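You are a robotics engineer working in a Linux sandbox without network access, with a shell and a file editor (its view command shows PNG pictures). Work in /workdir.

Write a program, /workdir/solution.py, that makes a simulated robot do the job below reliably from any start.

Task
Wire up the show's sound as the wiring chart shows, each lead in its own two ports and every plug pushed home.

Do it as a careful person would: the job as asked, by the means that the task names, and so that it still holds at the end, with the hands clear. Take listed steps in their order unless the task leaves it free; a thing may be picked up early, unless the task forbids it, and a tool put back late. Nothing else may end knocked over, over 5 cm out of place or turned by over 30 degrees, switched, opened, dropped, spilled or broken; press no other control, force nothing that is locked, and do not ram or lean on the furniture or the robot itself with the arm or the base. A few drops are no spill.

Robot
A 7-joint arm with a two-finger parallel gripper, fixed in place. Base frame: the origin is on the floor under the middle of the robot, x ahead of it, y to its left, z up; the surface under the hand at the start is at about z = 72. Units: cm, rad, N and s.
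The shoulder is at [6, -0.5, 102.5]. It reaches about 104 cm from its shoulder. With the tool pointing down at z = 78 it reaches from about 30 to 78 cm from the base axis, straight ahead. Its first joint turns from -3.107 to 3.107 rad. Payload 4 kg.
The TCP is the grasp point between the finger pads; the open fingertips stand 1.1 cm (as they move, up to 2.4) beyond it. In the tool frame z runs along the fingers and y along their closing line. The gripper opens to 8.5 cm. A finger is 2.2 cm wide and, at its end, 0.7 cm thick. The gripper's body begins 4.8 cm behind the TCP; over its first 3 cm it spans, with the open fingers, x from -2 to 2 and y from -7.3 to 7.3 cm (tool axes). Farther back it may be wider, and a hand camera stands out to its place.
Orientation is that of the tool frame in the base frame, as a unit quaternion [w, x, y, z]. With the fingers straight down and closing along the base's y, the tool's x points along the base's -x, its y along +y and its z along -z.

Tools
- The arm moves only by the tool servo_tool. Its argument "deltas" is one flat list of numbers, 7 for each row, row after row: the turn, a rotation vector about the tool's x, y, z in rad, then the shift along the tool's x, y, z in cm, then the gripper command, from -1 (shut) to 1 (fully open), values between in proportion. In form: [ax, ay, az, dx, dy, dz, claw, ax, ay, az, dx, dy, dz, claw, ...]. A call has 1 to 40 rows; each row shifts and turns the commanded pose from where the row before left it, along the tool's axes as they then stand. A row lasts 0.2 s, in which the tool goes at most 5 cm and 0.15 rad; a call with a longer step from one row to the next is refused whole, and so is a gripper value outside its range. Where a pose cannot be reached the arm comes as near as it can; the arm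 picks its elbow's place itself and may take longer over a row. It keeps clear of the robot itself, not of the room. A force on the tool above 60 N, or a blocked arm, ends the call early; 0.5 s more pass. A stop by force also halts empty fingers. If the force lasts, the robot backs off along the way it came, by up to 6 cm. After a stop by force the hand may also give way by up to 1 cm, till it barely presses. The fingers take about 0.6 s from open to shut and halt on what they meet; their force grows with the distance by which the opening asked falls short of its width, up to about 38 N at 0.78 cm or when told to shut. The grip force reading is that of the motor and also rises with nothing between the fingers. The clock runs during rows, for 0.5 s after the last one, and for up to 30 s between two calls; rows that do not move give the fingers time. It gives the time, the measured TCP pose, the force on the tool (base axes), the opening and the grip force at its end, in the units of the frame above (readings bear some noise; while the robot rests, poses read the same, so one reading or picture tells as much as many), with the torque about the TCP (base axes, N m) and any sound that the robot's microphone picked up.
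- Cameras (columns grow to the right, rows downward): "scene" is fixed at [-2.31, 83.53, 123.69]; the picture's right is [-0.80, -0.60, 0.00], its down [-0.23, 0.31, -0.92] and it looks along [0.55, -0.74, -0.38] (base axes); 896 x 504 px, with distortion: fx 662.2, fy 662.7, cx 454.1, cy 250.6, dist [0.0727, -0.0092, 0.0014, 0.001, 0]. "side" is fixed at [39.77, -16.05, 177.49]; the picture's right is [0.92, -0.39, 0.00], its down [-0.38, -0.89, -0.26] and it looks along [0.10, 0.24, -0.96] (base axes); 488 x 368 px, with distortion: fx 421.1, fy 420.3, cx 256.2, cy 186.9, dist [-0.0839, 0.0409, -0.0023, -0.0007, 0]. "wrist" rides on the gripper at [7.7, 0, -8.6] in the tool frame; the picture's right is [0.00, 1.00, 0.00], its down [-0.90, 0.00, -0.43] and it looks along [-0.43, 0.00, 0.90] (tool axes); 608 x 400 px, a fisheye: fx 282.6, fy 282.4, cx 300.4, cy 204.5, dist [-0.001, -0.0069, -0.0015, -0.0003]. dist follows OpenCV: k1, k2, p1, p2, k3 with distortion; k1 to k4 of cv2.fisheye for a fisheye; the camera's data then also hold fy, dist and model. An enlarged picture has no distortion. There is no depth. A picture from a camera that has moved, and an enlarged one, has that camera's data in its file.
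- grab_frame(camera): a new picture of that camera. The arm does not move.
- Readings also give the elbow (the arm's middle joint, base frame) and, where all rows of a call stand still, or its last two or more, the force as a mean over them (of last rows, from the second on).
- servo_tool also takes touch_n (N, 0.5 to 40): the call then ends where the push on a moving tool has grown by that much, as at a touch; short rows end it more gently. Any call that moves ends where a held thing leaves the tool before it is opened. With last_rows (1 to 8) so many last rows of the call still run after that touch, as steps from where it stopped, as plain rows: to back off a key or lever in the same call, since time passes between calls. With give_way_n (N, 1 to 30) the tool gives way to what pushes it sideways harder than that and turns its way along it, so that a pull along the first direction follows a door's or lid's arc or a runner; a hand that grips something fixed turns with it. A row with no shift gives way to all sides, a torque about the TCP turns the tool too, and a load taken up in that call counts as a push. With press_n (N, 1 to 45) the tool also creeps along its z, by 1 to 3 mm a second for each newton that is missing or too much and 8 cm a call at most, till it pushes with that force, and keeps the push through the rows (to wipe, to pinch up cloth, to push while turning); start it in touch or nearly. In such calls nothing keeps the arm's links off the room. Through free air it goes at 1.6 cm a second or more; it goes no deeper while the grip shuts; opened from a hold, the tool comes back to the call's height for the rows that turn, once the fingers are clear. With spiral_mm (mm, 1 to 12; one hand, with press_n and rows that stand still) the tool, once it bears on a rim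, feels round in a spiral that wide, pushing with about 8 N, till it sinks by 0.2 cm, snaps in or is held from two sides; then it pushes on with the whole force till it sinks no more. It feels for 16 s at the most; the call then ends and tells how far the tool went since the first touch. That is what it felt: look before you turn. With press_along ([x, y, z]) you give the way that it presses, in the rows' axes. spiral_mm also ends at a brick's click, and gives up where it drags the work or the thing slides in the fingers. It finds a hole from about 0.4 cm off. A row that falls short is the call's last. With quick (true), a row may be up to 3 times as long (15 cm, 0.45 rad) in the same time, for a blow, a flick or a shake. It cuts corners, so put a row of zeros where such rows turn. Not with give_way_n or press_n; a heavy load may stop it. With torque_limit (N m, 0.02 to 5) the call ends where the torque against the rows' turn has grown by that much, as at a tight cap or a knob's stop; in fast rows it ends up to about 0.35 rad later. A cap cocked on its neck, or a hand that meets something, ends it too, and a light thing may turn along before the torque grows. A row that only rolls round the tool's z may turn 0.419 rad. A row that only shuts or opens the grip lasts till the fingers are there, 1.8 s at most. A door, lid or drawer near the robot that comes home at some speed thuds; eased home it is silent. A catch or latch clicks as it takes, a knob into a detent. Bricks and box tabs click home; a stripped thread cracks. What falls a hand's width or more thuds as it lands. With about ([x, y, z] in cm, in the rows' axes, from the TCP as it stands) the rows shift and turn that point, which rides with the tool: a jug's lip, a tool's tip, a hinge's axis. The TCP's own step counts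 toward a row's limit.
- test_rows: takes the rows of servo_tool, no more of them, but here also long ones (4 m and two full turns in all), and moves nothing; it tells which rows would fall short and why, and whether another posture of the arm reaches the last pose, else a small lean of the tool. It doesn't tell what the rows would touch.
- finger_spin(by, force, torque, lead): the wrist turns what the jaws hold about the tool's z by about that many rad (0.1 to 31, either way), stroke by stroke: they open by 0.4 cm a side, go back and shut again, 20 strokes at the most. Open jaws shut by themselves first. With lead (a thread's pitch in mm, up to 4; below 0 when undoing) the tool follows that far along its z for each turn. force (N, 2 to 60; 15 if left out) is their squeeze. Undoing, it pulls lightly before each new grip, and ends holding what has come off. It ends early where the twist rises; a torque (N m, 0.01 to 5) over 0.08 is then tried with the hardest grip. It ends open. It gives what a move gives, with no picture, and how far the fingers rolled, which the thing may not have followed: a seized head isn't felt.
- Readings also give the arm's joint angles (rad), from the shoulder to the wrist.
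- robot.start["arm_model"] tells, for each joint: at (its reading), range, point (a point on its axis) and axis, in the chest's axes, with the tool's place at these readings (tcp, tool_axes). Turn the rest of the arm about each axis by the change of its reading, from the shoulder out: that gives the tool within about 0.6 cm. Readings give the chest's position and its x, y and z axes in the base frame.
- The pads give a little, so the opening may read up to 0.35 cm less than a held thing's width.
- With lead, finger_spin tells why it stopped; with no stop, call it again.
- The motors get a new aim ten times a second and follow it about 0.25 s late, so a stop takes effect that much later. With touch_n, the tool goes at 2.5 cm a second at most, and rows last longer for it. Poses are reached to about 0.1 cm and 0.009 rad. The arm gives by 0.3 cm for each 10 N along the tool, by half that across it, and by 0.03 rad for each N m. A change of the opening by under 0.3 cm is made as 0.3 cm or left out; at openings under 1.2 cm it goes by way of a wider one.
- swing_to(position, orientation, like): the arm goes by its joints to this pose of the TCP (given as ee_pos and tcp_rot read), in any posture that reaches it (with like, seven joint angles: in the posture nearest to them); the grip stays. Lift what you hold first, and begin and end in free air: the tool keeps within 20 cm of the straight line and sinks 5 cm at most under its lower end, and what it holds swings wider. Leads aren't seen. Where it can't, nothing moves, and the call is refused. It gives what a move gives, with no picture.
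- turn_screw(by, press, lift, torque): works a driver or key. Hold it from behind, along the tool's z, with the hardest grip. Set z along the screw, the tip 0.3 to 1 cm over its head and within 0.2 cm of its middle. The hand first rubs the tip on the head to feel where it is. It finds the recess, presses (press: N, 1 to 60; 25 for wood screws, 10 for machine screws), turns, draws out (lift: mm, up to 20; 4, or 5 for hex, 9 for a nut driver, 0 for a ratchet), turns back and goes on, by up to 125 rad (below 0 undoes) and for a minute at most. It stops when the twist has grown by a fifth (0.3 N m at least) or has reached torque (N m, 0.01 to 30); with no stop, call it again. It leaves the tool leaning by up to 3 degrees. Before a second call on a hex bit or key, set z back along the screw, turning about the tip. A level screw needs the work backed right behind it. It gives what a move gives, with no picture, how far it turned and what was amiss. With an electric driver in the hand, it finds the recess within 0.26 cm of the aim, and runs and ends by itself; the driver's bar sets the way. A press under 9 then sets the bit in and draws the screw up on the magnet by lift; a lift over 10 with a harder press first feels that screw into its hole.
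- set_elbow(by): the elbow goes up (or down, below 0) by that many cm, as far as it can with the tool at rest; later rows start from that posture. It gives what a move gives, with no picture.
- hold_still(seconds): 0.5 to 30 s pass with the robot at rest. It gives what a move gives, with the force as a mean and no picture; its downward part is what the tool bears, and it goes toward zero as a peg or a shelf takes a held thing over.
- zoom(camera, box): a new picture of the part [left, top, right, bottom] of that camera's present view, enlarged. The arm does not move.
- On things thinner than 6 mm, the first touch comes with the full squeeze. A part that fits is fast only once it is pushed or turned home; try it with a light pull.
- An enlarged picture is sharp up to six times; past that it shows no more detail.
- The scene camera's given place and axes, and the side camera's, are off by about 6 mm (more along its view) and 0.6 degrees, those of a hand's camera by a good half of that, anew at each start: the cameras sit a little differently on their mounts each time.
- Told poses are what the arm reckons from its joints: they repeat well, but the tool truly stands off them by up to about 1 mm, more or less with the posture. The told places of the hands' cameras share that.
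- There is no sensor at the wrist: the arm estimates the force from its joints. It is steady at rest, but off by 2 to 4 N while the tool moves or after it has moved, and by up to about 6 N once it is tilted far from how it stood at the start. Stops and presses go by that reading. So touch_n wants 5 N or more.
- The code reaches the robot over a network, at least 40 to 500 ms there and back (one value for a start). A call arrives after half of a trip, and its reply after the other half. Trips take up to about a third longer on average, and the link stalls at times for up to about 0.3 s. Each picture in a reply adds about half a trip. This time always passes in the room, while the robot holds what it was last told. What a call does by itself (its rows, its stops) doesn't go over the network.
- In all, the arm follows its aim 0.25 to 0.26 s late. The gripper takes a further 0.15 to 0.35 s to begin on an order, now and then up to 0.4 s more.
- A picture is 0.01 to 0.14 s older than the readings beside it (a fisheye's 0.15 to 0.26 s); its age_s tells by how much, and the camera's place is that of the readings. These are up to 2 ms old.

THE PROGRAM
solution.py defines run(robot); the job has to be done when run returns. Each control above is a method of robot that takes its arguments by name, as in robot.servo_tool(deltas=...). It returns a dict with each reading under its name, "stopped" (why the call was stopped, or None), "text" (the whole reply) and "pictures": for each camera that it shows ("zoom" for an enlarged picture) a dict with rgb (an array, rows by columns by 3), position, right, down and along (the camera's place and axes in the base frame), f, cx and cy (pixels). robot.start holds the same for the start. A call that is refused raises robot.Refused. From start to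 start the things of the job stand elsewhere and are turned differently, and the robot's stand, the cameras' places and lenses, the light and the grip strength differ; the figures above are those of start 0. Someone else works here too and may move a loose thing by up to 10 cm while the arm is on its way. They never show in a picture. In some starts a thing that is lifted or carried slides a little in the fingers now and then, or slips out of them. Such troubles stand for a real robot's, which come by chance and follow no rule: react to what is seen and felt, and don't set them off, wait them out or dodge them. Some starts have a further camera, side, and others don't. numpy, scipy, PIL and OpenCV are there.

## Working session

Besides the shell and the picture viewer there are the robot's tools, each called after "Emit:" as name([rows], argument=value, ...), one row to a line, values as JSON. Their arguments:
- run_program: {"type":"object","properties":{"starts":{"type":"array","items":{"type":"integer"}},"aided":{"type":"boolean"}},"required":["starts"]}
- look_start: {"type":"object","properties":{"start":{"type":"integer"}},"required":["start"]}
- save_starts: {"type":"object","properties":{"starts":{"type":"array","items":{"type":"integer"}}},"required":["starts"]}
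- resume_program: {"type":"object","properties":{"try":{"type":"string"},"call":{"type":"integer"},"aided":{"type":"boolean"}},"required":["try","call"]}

Start 0 reads:
clock: 0.0
ee_pos: [42.09, 18.48, 107.66]
tcp_rot: [0.0, 0.0, 1.0, 0.0]
wrist_force: [0.0, 0.0, 0.0]
moment: [0.0, 0.0, 0.0]
opening: 8.51
grip_force: 0.1
joint angles: [0.044, 0.276, -0.571, 1.484, 0.15, 1.426, 2.522]
elbow: [17.2, -0.2, 143.1]
chest position: [-0.01, 0.01, 102.49]
chest axes: [[1.0, -0.0004, 0.0], [0.0004, 1.0, 0.0], [0.0, 0.0, 1.0]]
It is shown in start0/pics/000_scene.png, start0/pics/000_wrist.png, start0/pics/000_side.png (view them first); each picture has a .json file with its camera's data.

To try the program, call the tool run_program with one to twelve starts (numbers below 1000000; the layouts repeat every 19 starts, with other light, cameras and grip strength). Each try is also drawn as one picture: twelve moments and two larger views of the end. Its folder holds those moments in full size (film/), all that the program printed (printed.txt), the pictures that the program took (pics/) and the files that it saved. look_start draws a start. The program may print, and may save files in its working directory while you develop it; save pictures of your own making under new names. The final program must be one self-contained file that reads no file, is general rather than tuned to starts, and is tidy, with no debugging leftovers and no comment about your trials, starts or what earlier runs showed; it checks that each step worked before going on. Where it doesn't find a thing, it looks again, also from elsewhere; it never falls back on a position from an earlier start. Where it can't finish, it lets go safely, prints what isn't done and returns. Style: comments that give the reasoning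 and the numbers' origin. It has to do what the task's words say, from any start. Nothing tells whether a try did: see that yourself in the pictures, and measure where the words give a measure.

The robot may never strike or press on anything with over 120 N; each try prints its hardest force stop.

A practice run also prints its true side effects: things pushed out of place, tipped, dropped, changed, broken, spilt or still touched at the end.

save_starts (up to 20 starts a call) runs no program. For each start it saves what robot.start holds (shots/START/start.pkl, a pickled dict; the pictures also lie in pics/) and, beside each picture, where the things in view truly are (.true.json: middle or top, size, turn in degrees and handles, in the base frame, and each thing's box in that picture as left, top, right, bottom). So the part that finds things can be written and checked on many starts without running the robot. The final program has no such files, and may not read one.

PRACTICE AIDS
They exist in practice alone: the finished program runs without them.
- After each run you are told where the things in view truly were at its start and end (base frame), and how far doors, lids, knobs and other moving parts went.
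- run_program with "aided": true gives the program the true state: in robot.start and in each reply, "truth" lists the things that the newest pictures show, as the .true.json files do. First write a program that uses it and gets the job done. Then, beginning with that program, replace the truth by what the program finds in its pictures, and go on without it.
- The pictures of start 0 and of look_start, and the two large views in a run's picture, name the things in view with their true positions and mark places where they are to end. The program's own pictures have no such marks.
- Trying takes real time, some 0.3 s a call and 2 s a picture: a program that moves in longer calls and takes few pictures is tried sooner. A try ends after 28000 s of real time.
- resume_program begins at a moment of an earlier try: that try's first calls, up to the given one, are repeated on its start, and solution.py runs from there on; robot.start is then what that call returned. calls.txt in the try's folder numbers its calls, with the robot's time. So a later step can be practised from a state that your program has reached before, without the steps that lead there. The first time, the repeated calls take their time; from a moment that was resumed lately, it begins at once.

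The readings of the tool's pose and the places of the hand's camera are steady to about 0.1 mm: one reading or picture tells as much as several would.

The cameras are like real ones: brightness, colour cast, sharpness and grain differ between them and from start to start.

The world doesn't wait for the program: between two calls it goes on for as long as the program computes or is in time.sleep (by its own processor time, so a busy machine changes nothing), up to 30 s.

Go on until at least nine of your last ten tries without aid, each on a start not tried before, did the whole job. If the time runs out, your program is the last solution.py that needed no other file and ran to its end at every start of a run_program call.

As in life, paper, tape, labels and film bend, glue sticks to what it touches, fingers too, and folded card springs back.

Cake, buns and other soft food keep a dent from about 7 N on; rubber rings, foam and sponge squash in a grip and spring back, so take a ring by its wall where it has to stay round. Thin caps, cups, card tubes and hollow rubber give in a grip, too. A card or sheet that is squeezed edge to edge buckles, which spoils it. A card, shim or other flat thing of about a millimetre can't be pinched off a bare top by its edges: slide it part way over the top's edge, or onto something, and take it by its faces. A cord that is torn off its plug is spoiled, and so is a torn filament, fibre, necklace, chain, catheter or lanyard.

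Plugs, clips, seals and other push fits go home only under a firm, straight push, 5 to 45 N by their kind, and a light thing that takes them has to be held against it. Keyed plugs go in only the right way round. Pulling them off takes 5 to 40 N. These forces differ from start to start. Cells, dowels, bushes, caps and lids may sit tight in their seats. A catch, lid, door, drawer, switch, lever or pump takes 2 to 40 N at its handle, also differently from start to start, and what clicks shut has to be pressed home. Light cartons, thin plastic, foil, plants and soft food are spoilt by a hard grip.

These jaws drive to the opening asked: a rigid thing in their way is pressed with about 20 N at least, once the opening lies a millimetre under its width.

```bash
cd /workdir; ls -laR . | head -50; cat start0/pics/*.json; nproc; free -g; python3 -V; pip list 2>/dev/null
```

```text
.:
total 16
drwxr-xr-x  4 agent agent 4096 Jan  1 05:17 .
drwxr-xr-x 22 root  root  4096 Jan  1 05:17 ..
drwxr-xr-x  2 agent agent 4096 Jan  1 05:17 pics
drwxr-xr-x  3 agent agent 4096 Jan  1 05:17 start0

./pics:
total 8
drwxr-xr-x 2 agent agent 4096 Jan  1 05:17 .
drwxr-xr-x 4 agent agent 4096 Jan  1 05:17 ..

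./start0:
total 12
drwxr-xr-x 3 agent agent 4096 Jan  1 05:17 .
drwxr-xr-x 4 agent agent 4096 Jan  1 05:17 ..
drwxr-xr-x 2 agent agent 4096 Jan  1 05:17 pics

./start0/pics:
total 1252
drwxr-xr-x 2 agent agent   4096 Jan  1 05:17 .
drwxr-xr-x 3 agent agent   4096 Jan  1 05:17 ..
-rw-r--r-- 1 agent agent    272 Jan  1  1970 000_scene.json
-rw-r--r-- 1 agent agent 618760 Jan  1  1970 000_scene.png
-rw-r--r-- 1 agent agent    272 Jan  1  1970 000_side.json
-rw-r--r-- 1 agent agent 277117 Jan  1  1970 000_side.png
-rw-r--r-- 1 agent agent    271 Jan  1  1970 000_wrist.json
-rw-r--r-- 1 agent agent 356605 Jan  1  1970 000_wrist.png
{"position": [-2.31, 83.53, 123.69], "right": [-0.8014, -0.5981, 0.0], "down": [-0.228, 0.3055, -0.9245], "along": [0.553, -0.7409, -0.3812], "f": 662.2, "cx": 454.1, "cy": 250.6, "fy": 662.7, "dist": [0.0727, -0.0092, 0.0014, 0.001, 0], "model": "radial", "age_s": 0.023}{"position": [39.77, -16.05, 177.49], "right": [0.9192, -0.3938, 0.0], "down": [-0.38, -0.887, -0.2624], "along": [0.1034, 0.2412, -0.965], "f": 421.1, "cx": 256.2, "cy": 186.9, "fy": 420.3, "dist": [-0.0839, 0.0409, -0.0023, -0.0007, 0], "model": "radial", "age_s": 0.02}{"position": [34.39, 18.54, 116.26], "right": [-0.0002, 1.0, -0.0005], "down": [0.9033, 0.0004, 0.429], "along": [0.429, -0.0004, -0.9033], "f": 282.6, "cx": 300.4, "cy": 204.5, "fy": 282.4, "dist": [-0.001, -0.0069, -0.0015, -0.0003], "model": "fisheye", "age_s": 0.162}2
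               total        used        free      shared  buff/cache   available
Mem:               3           0           3           0           0           3
Swap:              0           0           0
Python 3.13.15
```

View /workdir/start0/pics/000_scene.png

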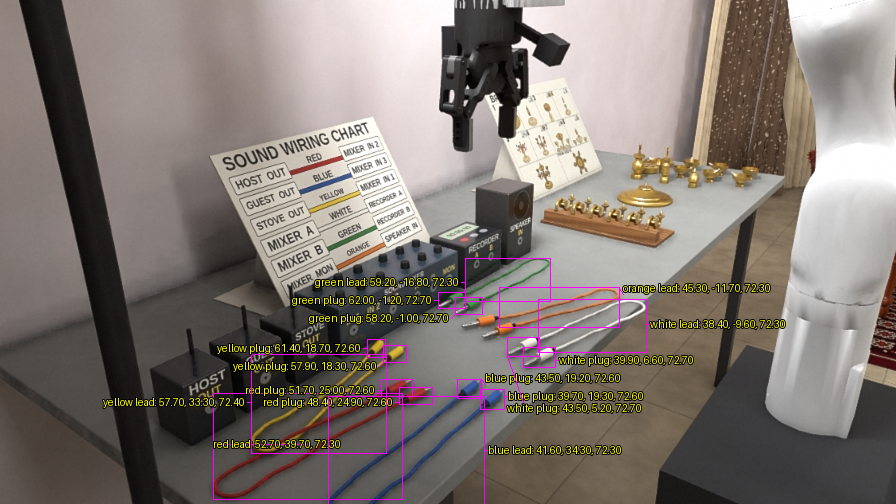

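View /workdir/start0/pics/000_wrist.png

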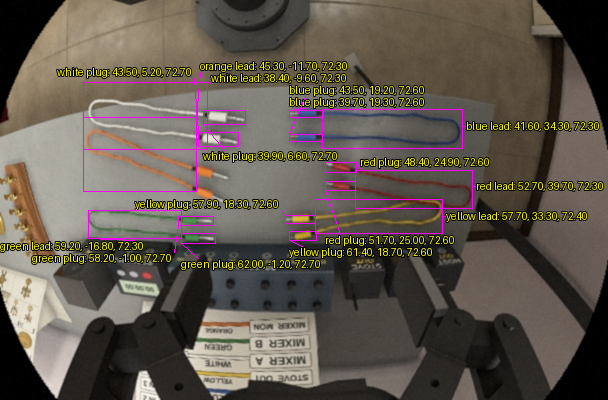

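View /workdir/start0/pics/000_side.png

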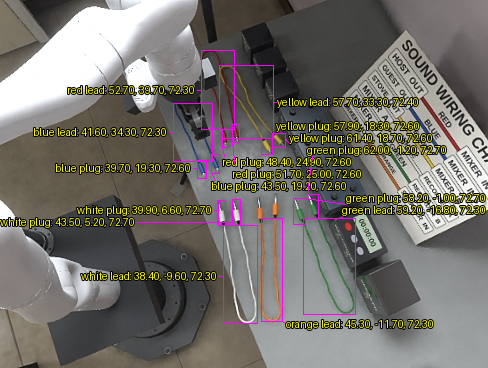

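Emit:
save_starts(starts=[0,1,2,3,4,5,6,7,8,9,10,11,12,13,14,15,16,17,18])

```text
shots/0: start.pkl, pics/000_scene.true.json, pics/000_wrist.true.json, pics/000_side.true.json
shots/1: start.pkl, pics/000_scene.true.json, pics/000_wrist.true.json, pics/000_side.true.json
shots/2: start.pkl, pics/000_scene.true.json, pics/000_wrist.true.json, pics/000_side.true.json
shots/3: start.pkl, pics/000_scene.true.json, pics/000_wrist.true.json, pics/000_side.true.json
shots/4: start.pkl, pics/000_scene.true.json, pics/000_wrist.true.json, pics/000_side.true.json
shots/5: start.pkl, pics/000_scene.true.json, pics/000_wrist.true.json, pics/000_side.true.json
shots/6: start.pkl, pics/000_scene.true.json, pics/000_wrist.true.json, pics/000_side.true.json
shots/7: start.pkl, pics/000_scene.true.json, pics/000_wrist.true.json, pics/000_side.true.json
shots/8: start.pkl, pics/000_scene.true.json, pics/000_wrist.true.json, pics/000_side.true.json
shots/9: start.pkl, pics/000_scene.true.json, pics/000_wrist.true.json, pics/000_side.true.json
shots/10: start.pkl, pics/000_scene.true.json, pics/000_wrist.true.json, pics/000_side.true.json
shots/11: start.pkl, pics/000_scene.true.json, pics/000_wrist.true.json, pics/000_side.true.json
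shots/12: start.pkl, pics/000_scene.true.json, pics/000_wrist.true.json, pics/000_side.true.json
shots/13: start.pkl, pics/000_scene.true.json, pics/000_wrist.true.json, pics/000_side.true.json
shots/14: start.pkl, pics/000_scene.true.json, pics/000_wrist.true.json, pics/000_side.true.json
shots/15: start.pkl, pics/000_scene.true.json, pics/000_wrist.true.json, pics/000_side.true.json
shots/16: start.pkl, pics/000_scene.true.json, pics/000_wrist.true.json, pics/000_side.true.json
shots/17: start.pkl, pics/000_scene.true.json, pics/000_wrist.true.json, pics/000_side.true.json
shots/18: start.pkl, pics/000_scene.true.json, pics/000_wrist.true.json, pics/000_side.true.json
```

Emit:
look_start(start=1)

```text
clock: 0.0
ee_pos: [24.38, 38.96, 104.33]
tcp_rot: [0.0, 0.0, 1.0, 0.0]
wrist_force: [0.0, 0.0, 0.0]
moment: [0.0, 0.0, 0.0]
opening: 8.52
grip_force: 0.0
joint angles: [1.129, 0.302, 0.002, 1.506, 0.0, 1.333, 2.016]
elbow: [11.8, 11.1, 142.69]
chest position: [-0.01, -0.01, 102.48]
chest axes: [[1.0, -0.0004, 0.0], [0.0004, 1.0, 0.0], [0.0, 0.0, 1.0]]
pictures: runs/002_start1/pics/000_scene.png, runs/002_start1/pics/000_wrist.png, runs/002_start1/pics/000_side.png
```

```bash
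cd /workdir; ls shots/0/pics; cat shots/0/pics/000_scene.true.json; echo; python3 -c "
import pickle
s=pickle.load(open('shots/0/start.pkl','rb'))
for k,v in s.items():
    if k=='pictures':
        for c,p in v.items(): print(c,{a:(b if a!='rgb' else b.shape) for a,b in p.items()})
    else: print(k,v)
import cv2,scipy,numpy,PIL
print(cv2.__version__,scipy.__version__,numpy.__version__,PIL.__version__)
"; python3 -c "import torch" ; python3 -c "import sklearn"; python3 -c "import matplotlib"; fc-list | head; find / -name "*.ttf" 2>/dev/null | head; which gcc g++ cc
```

```text
000_scene.json
000_scene.png
000_scene.true.json
000_side.json
000_side.png
000_side.true.json
000_wrist.json
000_wrist.png
000_wrist.true.json
{"time_s": 0.0, "things": [{"name": "red lead", "centre": [52.7, 39.7, 72.3], "corners": [[52.1, 27.3, 72.6], [55.7, 50.8, 72.2], [52.6, 51.1, 72.2], [49.0, 27.2, 72.6]], "top_z": 72.7, "box": [213, 393, 402, 499]}, {"name": "red plug", "centre": [48.4, 24.9, 72.6], "size": [1.2, 1.2, 5.2], "yaw": 58.0, "tilt": 90, "foot_top_z": [72.0, 73.2], "box": [399, 387, 432, 404]}, {"name": "red plug", "centre": [51.7, 25.0, 72.6], "size": [1.2, 1.2, 5.2], "yaw": 168.0, "tilt": 90, "foot_top_z": [72.0, 73.2], "box": [381, 379, 412, 396]}, {"name": "blue lead", "centre": [41.6, 34.3, 72.3], "corners": [[39.7, 21.7, 72.6], [43.5, 21.6, 72.6], [43.0, 45.7, 72.2], [40.0, 45.4, 72.2]], "top_z": 72.6, "box": [328, 396, 484, 505]}, {"name": "blue plug", "centre": [39.7, 19.3, 72.6], "size": [1.2, 1.2, 5.2], "yaw": 171.0, "tilt": 90, "foot_top_z": [72.0, 73.2], "box": [480, 389, 504, 409]}, {"name": "blue plug", "centre": [43.5, 19.2, 72.6], "size": [1.2, 1.2, 5.2], "yaw": 133.0, "tilt": 90, "foot_top_z": [72.0, 73.2], "box": [457, 379, 481, 398]}, {"name": "yellow lead",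 "centre": [57.7, 33.3, 72.4], "corners": [[57.8, 20.7, 72.6], [60.8, 21.0, 72.6], [57.8, 44.2, 73.0], [55.2, 44.4, 72.7]], "top_z": 73.0, "box": [251, 354, 386, 453]}, {"name": "yellow plug", "centre": [57.9, 18.3, 72.6], "size": [1.2, 1.2, 5.2], "yaw": -177.0, "tilt": 90, "foot_top_z": [71.9, 73.3], "box": [383, 345, 406, 362]}, {"name": "yellow plug", "centre": [61.4, 18.7, 72.6], "size": [1.2, 1.2, 5.2], "yaw": -165.0, "tilt": 90, "foot_top_z": [71.9, 73.3], "box": [367, 339, 385, 357]}, {"name": "white lead", "centre": [38.4, -9.6, 72.3], "corners": [[37.5, -20.5, 72.2], [42.9, 2.1, 72.7], [39.3, 3.4, 72.7], [34.6, -20.3, 72.2]], "top_z": 72.7, "box": [538, 299, 646, 352]}, {"name": "white plug", "centre": [39.9, 6.6, 72.7], "size": [1.4, 1.4, 6.8], "yaw": -7.0, "tilt": 90, "foot_top_z": [72.0, 73.5], "box": [523, 347, 555, 367]}, {"name": "white plug", "centre": [43.5, 5.2, 72.7], "size": [1.4, 1.4, 6.8], "yaw": 30.0, "tilt": 90, "foot_top_z": [72.0, 73.4], "box": [507, 337, 539, 356]}, {"name": "green lead", "centre": [59.2, -16.8, 72.3], "corners": [[60.3, -28.1, 72.2], [61.8, -4.4, 72.7], [58.1, -4.1, 72.7], [57.5, -27.9, 72.2]], "top_z": 72.7, "box": [465, 258, 550, 301]}, {"name": "green plug", "centre": [58.2, -1.0, 72.7], "size": [1.4, 1.4, 6.8], "yaw": 160.0, "tilt": 90, "foot_top_z": [72.0, 73.4], "box": [455, 297, 482, 314]}, {"name": "green plug", "centre": [62.0, -1.2, 72.7], "size": [1.4, 1.4, 6.8], "yaw": 3.0, "tilt": 90, "foot_top_z": [72.0, 73.5], "box": [438, 292, 465, 308]}, {"name": "orange lead", "centre": [45.3, -11.7, 72.3], "corners": [[42.9, -22.8, 72.2], [51.9, -0.2, 72.7], [48.2, 0.2, 72.7], [40.0, -21.7, 72.2]], "top_z": 72.7, "box": [499, 287, 619, 327]}]}
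stopped None
text clock: 0.0
ee_pos: [42.09, 18.48, 107.66]
tcp_rot: [0.0, 0.0, 1.0, 0.0]
wrist_force: [0.0, 0.0, 0.0]
moment: [0.0, 0.0, 0.0]
opening: 8.51
grip_force: 0.1
joint angles: [0.044, 0.276, -0.571, 1.484, 0.15, 1.426, 2.522]
elbow: [17.2, -0.2, 143.1]
chest position: [-0.01, 0.01, 102.49]
chest axes: [[1.0, -0.0004, 0.0], [0.0004, 1.0, 0.0], [0.0, 0.0, 1.0]]
clock 0.0
ee_pos [42.09, 18.48, 107.66]
tcp_rot [0.0, 0.0, 1.0, 0.0]
wrist_force [0.0, 0.0, 0.0]
moment [0.0, 0.0, 0.0]
opening 8.51
grip_force 0.1
joint angles [0.044, 0.276, -0.571, 1.484, 0.15, 1.426, 2.522]
elbow [17.2, -0.2, 143.1]
chest position [-0.01, 0.01, 102.49]
chest axes [[1.0, -0.0004, 0.0], [0.0004, 1.0, 0.0], [0.0, 0.0, 1.0]]
scene {'position': array([ -2.31,  83.53, 123.69]), 'right': array([-0.8014, -0.5981,  0.    ]), 'down': array([-0.228 ,  0.3055, -0.9245]), 'along': array([ 0.553 , -0.7409, -0.3812]), 'f': 662.2, 'cx': 454.1, 'cy': 250.6, 'fy': 662.7, 'dist': array([ 0.0727, -0.0092,  0.0014,  0.001 ,  0.    ]), 'model': 'radial', 'age_s': 0.023, 'rgb': (504, 896, 3)}
wrist {'position': array([ 34.39,  18.54, 116.26]), 'right': array([-2.e-04,  1.e+00, -5.e-04]), 'down': array([9.033e-01, 4.000e-04, 4.290e-01]), 'along': array([ 4.290e-01, -4.000e-04, -9.033e-01]), 'f': 282.6, 'cx': 300.4, 'cy': 204.5, 'fy': 282.4, 'dist': array([-0.001 , -0.0069, -0.0015, -0.0003]), 'model': 'fisheye', 'age_s': 0.162, 'rgb': (400, 608, 3)}
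side {'position': array([ 39.77, -16.05, 177.49]), 'right': array([ 0.9192, -0.3938,  0.    ]), 'down': array([-0.38  , -0.887 , -0.2624]), 'along': array([ 0.1034,  0.2412, -0.965 ]), 'f': 421.1, 'cx': 256.2, 'cy': 186.9, 'fy': 420.3, 'dist': array([-0.0839,  0.0409, -0.0023, -0.0007,  0.    ]), 'model': 'radial', 'age_s': 0.02, 'rgb': (368, 488, 3)}
arm_model {'at': [0.04433, 0.27646, -0.5716, 1.48353, 0.14975, 1.42541, 2.52165], 'range': [[-3.05433, 3.05433], [-2.19911, 2.19911], [-3.05433, 3.05433], [0.03491, 2.53073], [-3.05433, 3.05433], [-2.04204, 2.04204], [-3.05433, 3.05433]], 'point': [[6.0, 0.0, -12.84], [6.02, -0.54, 0.0], [11.79, -0.92, 20.24], [17.17, -0.14, 40.57], [33.59, 12.36, 37.65], [42.11, 18.47, 36.12], [42.1, 18.48, 19.37]], 'axis': [[0.0, 0.0, 1.0], [-0.0443, 0.999, 0.0], [-0.2726, -0.0121, -0.9621], [-0.5571, 0.8172, 0.1476], [-0.8052, -0.5751, 0.1448], [-0.5812, 0.8138, 0.0], [-0.0001, 0.0, 1.0]], 'slides': [False, False, False, False, False, False, False], 'tcp': [42.11, 18.48, 5.17], 'tool_axes': [[-1.0, -0.0002, -0.0001], [-0.0002, 1.0, 0.0], [0.0001, 0.0, -1.0]]}
4.12.0 1.16.1 2.3.5 12.3.0
  File "<string>", line 1, in <module>
    import torch
ModuleNotFoundError: No module named 'torch'
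Traceback (most recent call last):
  File "<string>", line 1, in <module>
    import sklearn
ModuleNotFoundError: No module named 'sklearn'
Traceback (most recent call last):
  File "<string>", line 1, in <module>
    import matplotlib
ModuleNotFoundError: No module named 'matplotlib'
bash: fc-list: command not found
which: no gcc in (/usr/local/sbin:/usr/local/bin:/usr/sbin:/usr/bin:/sbin:/bin)
which: no g++ in (/usr/local/sbin:/usr/local/bin:/usr/sbin:/usr/bin:/sbin:/bin)
which: no cc in (/usr/local/sbin:/usr/local/bin:/usr/sbin:/usr/bin:/sbin:/bin)
```

View /workdir/shots/0/pics/000_scene.png

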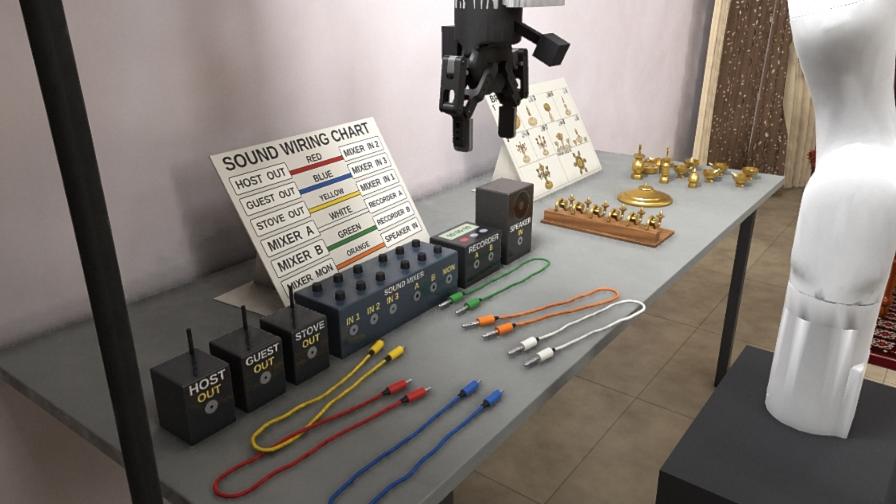

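View /workdir/runs/002_start1/pics/000_scene.png

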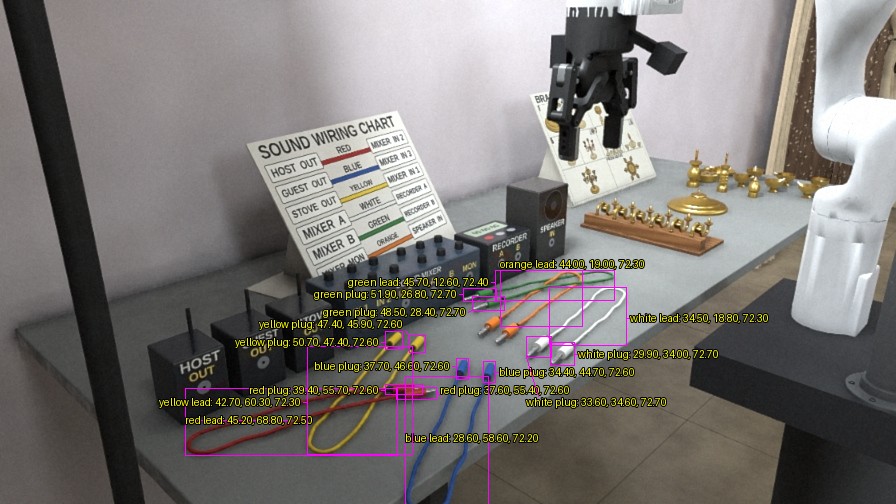

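```bash
cd /workdir; mkdir -p dev; cat > dev/mont.py <<'E'
import cv2,numpy as np,sys
def mont(files,out,cols,scale=1.0,labels=None):
    ims=[]
    for i,f in enumerate(files):
        im=cv2.imread(f) if isinstance(f,str) else f.copy()
        if scale!=1: im=cv2.resize(im,None,fx=scale,fy=scale,interpolation=cv2.INTER_AREA if scale<1 else cv2.INTER_CUBIC)
        cv2.putText(im,str(labels[i]) if labels else (f[-28:] if isinstance(f,str) else str(i)),(5,18),0,0.55,(0,255,255),1,cv2.LINE_AA)
        ims.append(im)
    h=max(i.shape[0] for i in ims);w=max(i.shape[1] for i in ims)
    rows=(len(ims)+cols-1)//cols
    M=np.zeros((rows*h,cols*w,3),np.uint8)
    for k,im in enumerate(ims):
        M[(k//cols)*h:(k//cols)*h+im.shape[0],(k%cols)*w:(k%cols)*w+im.shape[1]]=im
    cv2.imwrite(out,M)
if __name__=='__main__':
    mont(sys.argv[4:],sys.argv[1],int(sys.argv[2]),float(sys.argv[3]))
E
python3 dev/mont.py dev/m1.png 2 1 shots/{1,2,3,4,5,6}/pics/000_scene.png; python3 dev/mont.py dev/m2.png 3 0.7 shots/{7,8,9,10,11,12,13,14,15,16,17,18}/pics/000_scene.png; python3 dev/mont.py dev/m3.png 4 0.8 shots/{0,1,2,3,4,5,6,7,8,9,10,11,12,13,14,15,16,17,18}/pics/000_wrist.png
python3 -c "
import pickle
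for i in range(19):
    s=pickle.load(open(f'shots/{i}/start.pkl','rb'))
    print(i,s['ee_pos'],s['tcp_rot'],s['joint angles'],s['chest position'],[ (c,p['rgb'].shape,round(p['f']),p['position'].round().tolist()) for c,p in s['pictures'].items()])
"
```

```text
0 [42.09, 18.48, 107.66] [0.0, 0.0, 1.0, 0.0] [0.044, 0.276, -0.571, 1.484, 0.15, 1.426, 2.522] [-0.01, 0.01, 102.49] [('scene', (504, 896, 3), 662, [-2.0, 84.0, 124.0]), ('wrist', (400, 608, 3), 283, [34.0, 19.0, 116.0]), ('side', (368, 488, 3), 421, [40.0, -16.0, 177.0])]
1 [24.38, 38.96, 104.33] [0.0, 0.0, 1.0, 0.0] [1.129, 0.302, 0.002, 1.506, 0.0, 1.333, 2.016] [-0.01, -0.01, 102.48] [('scene', (504, 896, 3), 662, [-16.0, 106.0, 120.0]), ('wrist', (400, 608, 3), 283, [17.0, 39.0, 113.0]), ('side', (368, 488, 3), 411, [28.0, 17.0, 178.0])]
2 [51.64, -16.85, 102.77] [-0.001, 0.0, 1.0, 0.0] [0.091, 0.499, 0.738, 1.365, -0.332, 1.403, -2.501] [0.01, -0.01, 102.49] [('scene', (504, 896, 3), 536, [-27.0, 3.0, 122.0]), ('wrist', (400, 608, 3), 283, [44.0, -17.0, 111.0]), ('side', (368, 488, 3), 451, [49.0, -20.0, 176.0])]
3 [18.63, -39.69, 105.22] [0.0, 0.0, 1.0, -0.001] [-1.246, 0.262, 0.028, 1.531, -0.007, 1.347, -1.868] [-0.0, -0.01, 102.51] [('scene', (504, 896, 3), 662, [78.0, 35.0, 149.0]), ('wrist', (400, 608, 3), 283, [11.0, -40.0, 114.0]), ('side', (368, 488, 3), 474, [62.0, 15.0, 211.0])]
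4 [6.66, -45.49, 105.05] [0.0, 0.0, 1.0, 0.0] [-1.56, 0.354, 0.0, 1.405, 0.0, 1.381, -1.581] [0.0, -0.0, 102.48] [('scene', (504, 896, 3), 640, [110.0, 12.0, 115.0]), ('wrist', (400, 608, 3), 283, [-1.0, -46.0, 114.0]), ('side', (368, 488, 3), 328, [58.0, -6.0, 171.0])]
5 [45.72, 4.9, 106.85] [0.0, 0.0, 1.0, 0.0] [-0.628, 0.398, -1.093, 1.513, 0.354, 1.445, 2.667] [-0.01, -0.01, 102.47] [('scene', (504, 896, 3), 585, [-32.0, 42.0, 131.0]), ('wrist', (400, 608, 3), 283, [38.0, 5.0, 115.0]), ('side', (368, 488, 3), 474, [14.0, 15.0, 205.0])]
6 [44.77, -30.93, 105.57] [0.001, -0.001, 1.0, -0.001] [-0.422, 0.461, 0.426, 1.257, -0.187, 1.459, -2.313] [0.01, -0.01, 102.48] [('scene', (504, 896, 3), 634, [114.0, 21.0, 117.0]), ('wrist', (400, 608, 3), 283, [37.0, -31.0, 114.0]), ('side', (368, 488, 3), 335, [44.0, -43.0, 177.0])]
7 [19.28, -37.25, 108.53] [0.0, 0.0, 1.0, 0.0] [-1.223, 0.201, 0.01, 1.506, -0.002, 1.436, -1.908] [0.0, 0.01, 102.46] [('scene', (504, 896, 3), 599, [120.0, 18.0, 110.0]), ('wrist', (400, 608, 3), 283, [12.0, -37.0, 117.0]), ('side', (368, 488, 3), 345, [56.0, -2.0, 176.0])]
8 [12.41, 35.48, 110.09] [0.0, 0.0, 1.0, 0.0] [1.368, 0.115, -0.023, 1.559, 0.002, 1.468, 1.751] [-0.01, -0.01, 102.47] [('scene', (504, 896, 3), 586, [0.0, 107.0, 117.0]), ('wrist', (400, 608, 3), 283, [5.0, 36.0, 119.0]), ('side', (368, 488, 3), 326, [23.0, 35.0, 179.0])]
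9 [46.04, 1.15, 104.49] [0.001, 0.001, 1.0, 0.0] [-0.815, 0.801, -1.695, 1.571, 0.799, 1.658, 2.297] [0.01, 0.0, 102.47] [('scene', (504, 896, 3), 662, [-4.0, -39.0, 111.0]), ('wrist', (400, 608, 3), 283, [38.0, 1.0, 113.0]), ('side', (368, 488, 3), 474, [24.0, 37.0, 210.0])]
10 [35.07, -29.64, 109.62] [0.0, 0.0, 1.0, 0.0] [-0.777, 0.244, 0.03, 1.414, -0.007, 1.484, -2.337] [-0.0, -0.01, 102.46] [('scene', (504, 896, 3), 645, [100.0, 25.0, 108.0]), ('wrist', (400, 608, 3), 283, [27.0, -30.0, 118.0]), ('side', (368, 488, 3), 393, [51.0, -49.0, 174.0])]
11 [25.62, 41.85, 101.69] [-0.001, 0.0, 1.0, 0.0] [1.103, 0.391, -0.038, 1.461, 0.014, 1.288, 1.998] [0.0, 0.02, 102.48] [('scene', (504, 896, 3), 596, [-20.0, 29.0, 148.0]), ('wrist', (400, 608, 3), 283, [18.0, 42.0, 110.0]), ('side', (368, 488, 3), 358, [39.0, 2.0, 172.0])]
12 [6.84, -43.52, 107.22] [0.0, 0.0, 1.0, 0.0] [-1.552, 0.3, 0.005, 1.415, -0.002, 1.428, -1.587] [-0.0, 0.01, 102.48] [('scene', (504, 896, 3), 567, [-32.0, 3.0, 116.0]), ('wrist', (400, 608, 3), 283, [-1.0, -44.0, 116.0]), ('side', (368, 488, 3), 342, [44.0, -15.0, 175.0])]
13 [26.46, 37.62, 104.06] [0.0, 0.001, 1.0, 0.0] [1.056, 0.298, -0.021, 1.52, 0.007, 1.323, 2.065] [-0.01, 0.01, 102.49] [('scene', (504, 896, 3), 662, [-14.0, 92.0, 127.0]), ('wrist', (400, 608, 3), 283, [19.0, 38.0, 113.0]), ('side', (368, 488, 3), 373, [26.0, 26.0, 182.0])]
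14 [6.86, 36.96, 107.84] [-0.001, 0.0, 1.0, 0.0] [1.529, 0.143, -0.017, 1.597, 0.002, 1.4, 1.597] [0.01, 0.01, 102.49] [('scene', (504, 896, 3), 579, [-11.0, 84.0, 152.0]), ('wrist', (400, 608, 3), 283, [-1.0, 37.0, 116.0]), ('side', (368, 488, 3), 355, [22.0, 38.0, 176.0])]
15 [28.25, 39.8, 102.4] [0.001, 0.0, 1.0, 0.0] [1.038, 0.372, -0.031, 1.466, 0.012, 1.302, 2.072] [-0.01, 0.01, 102.48] [('scene', (504, 896, 3), 662, [7.0, 101.0, 107.0]), ('wrist', (400, 608, 3), 283, [21.0, 40.0, 111.0]), ('side', (368, 488, 3), 447, [22.0, 13.0, 177.0])]
16 [51.53, -15.94, 104.33] [0.0, 0.0, 1.0, -0.001] [0.099, 0.475, 0.719, 1.346, -0.309, 1.433, -2.536] [-0.0, -0.0, 102.47] [('scene', (504, 896, 3), 662, [57.0, 86.0, 130.0]), ('wrist', (400, 608, 3), 283, [44.0, -16.0, 113.0]), ('side', (368, 488, 3), 450, [57.0, 31.0, 181.0])]
17 [31.98, 33.05, 104.33] [0.0, 0.0, 1.0, 0.0] [0.871, 0.279, -0.042, 1.539, 0.012, 1.323, 2.229] [0.01, -0.01, 102.49] [('scene', (504, 896, 3), 662, [-5.0, 81.0, 125.0]), ('wrist', (400, 608, 3), 283, [24.0, 33.0, 113.0]), ('side', (368, 488, 3), 372, [29.0, 7.0, 183.0])]
18 [45.23, -6.44, 109.63] [0.001, 0.0, 1.0, 0.0] [0.347, 0.22, 0.661, 1.487, -0.134, 1.48, -2.829] [0.01, 0.0, 102.48] [('scene', (504, 896, 3), 594, [102.0, -6.0, 157.0]), ('wrist', (400, 608, 3), 283, [37.0, -6.0, 118.0]), ('side', (368, 488, 3), 413, [36.0, -12.0, 177.0])]
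```

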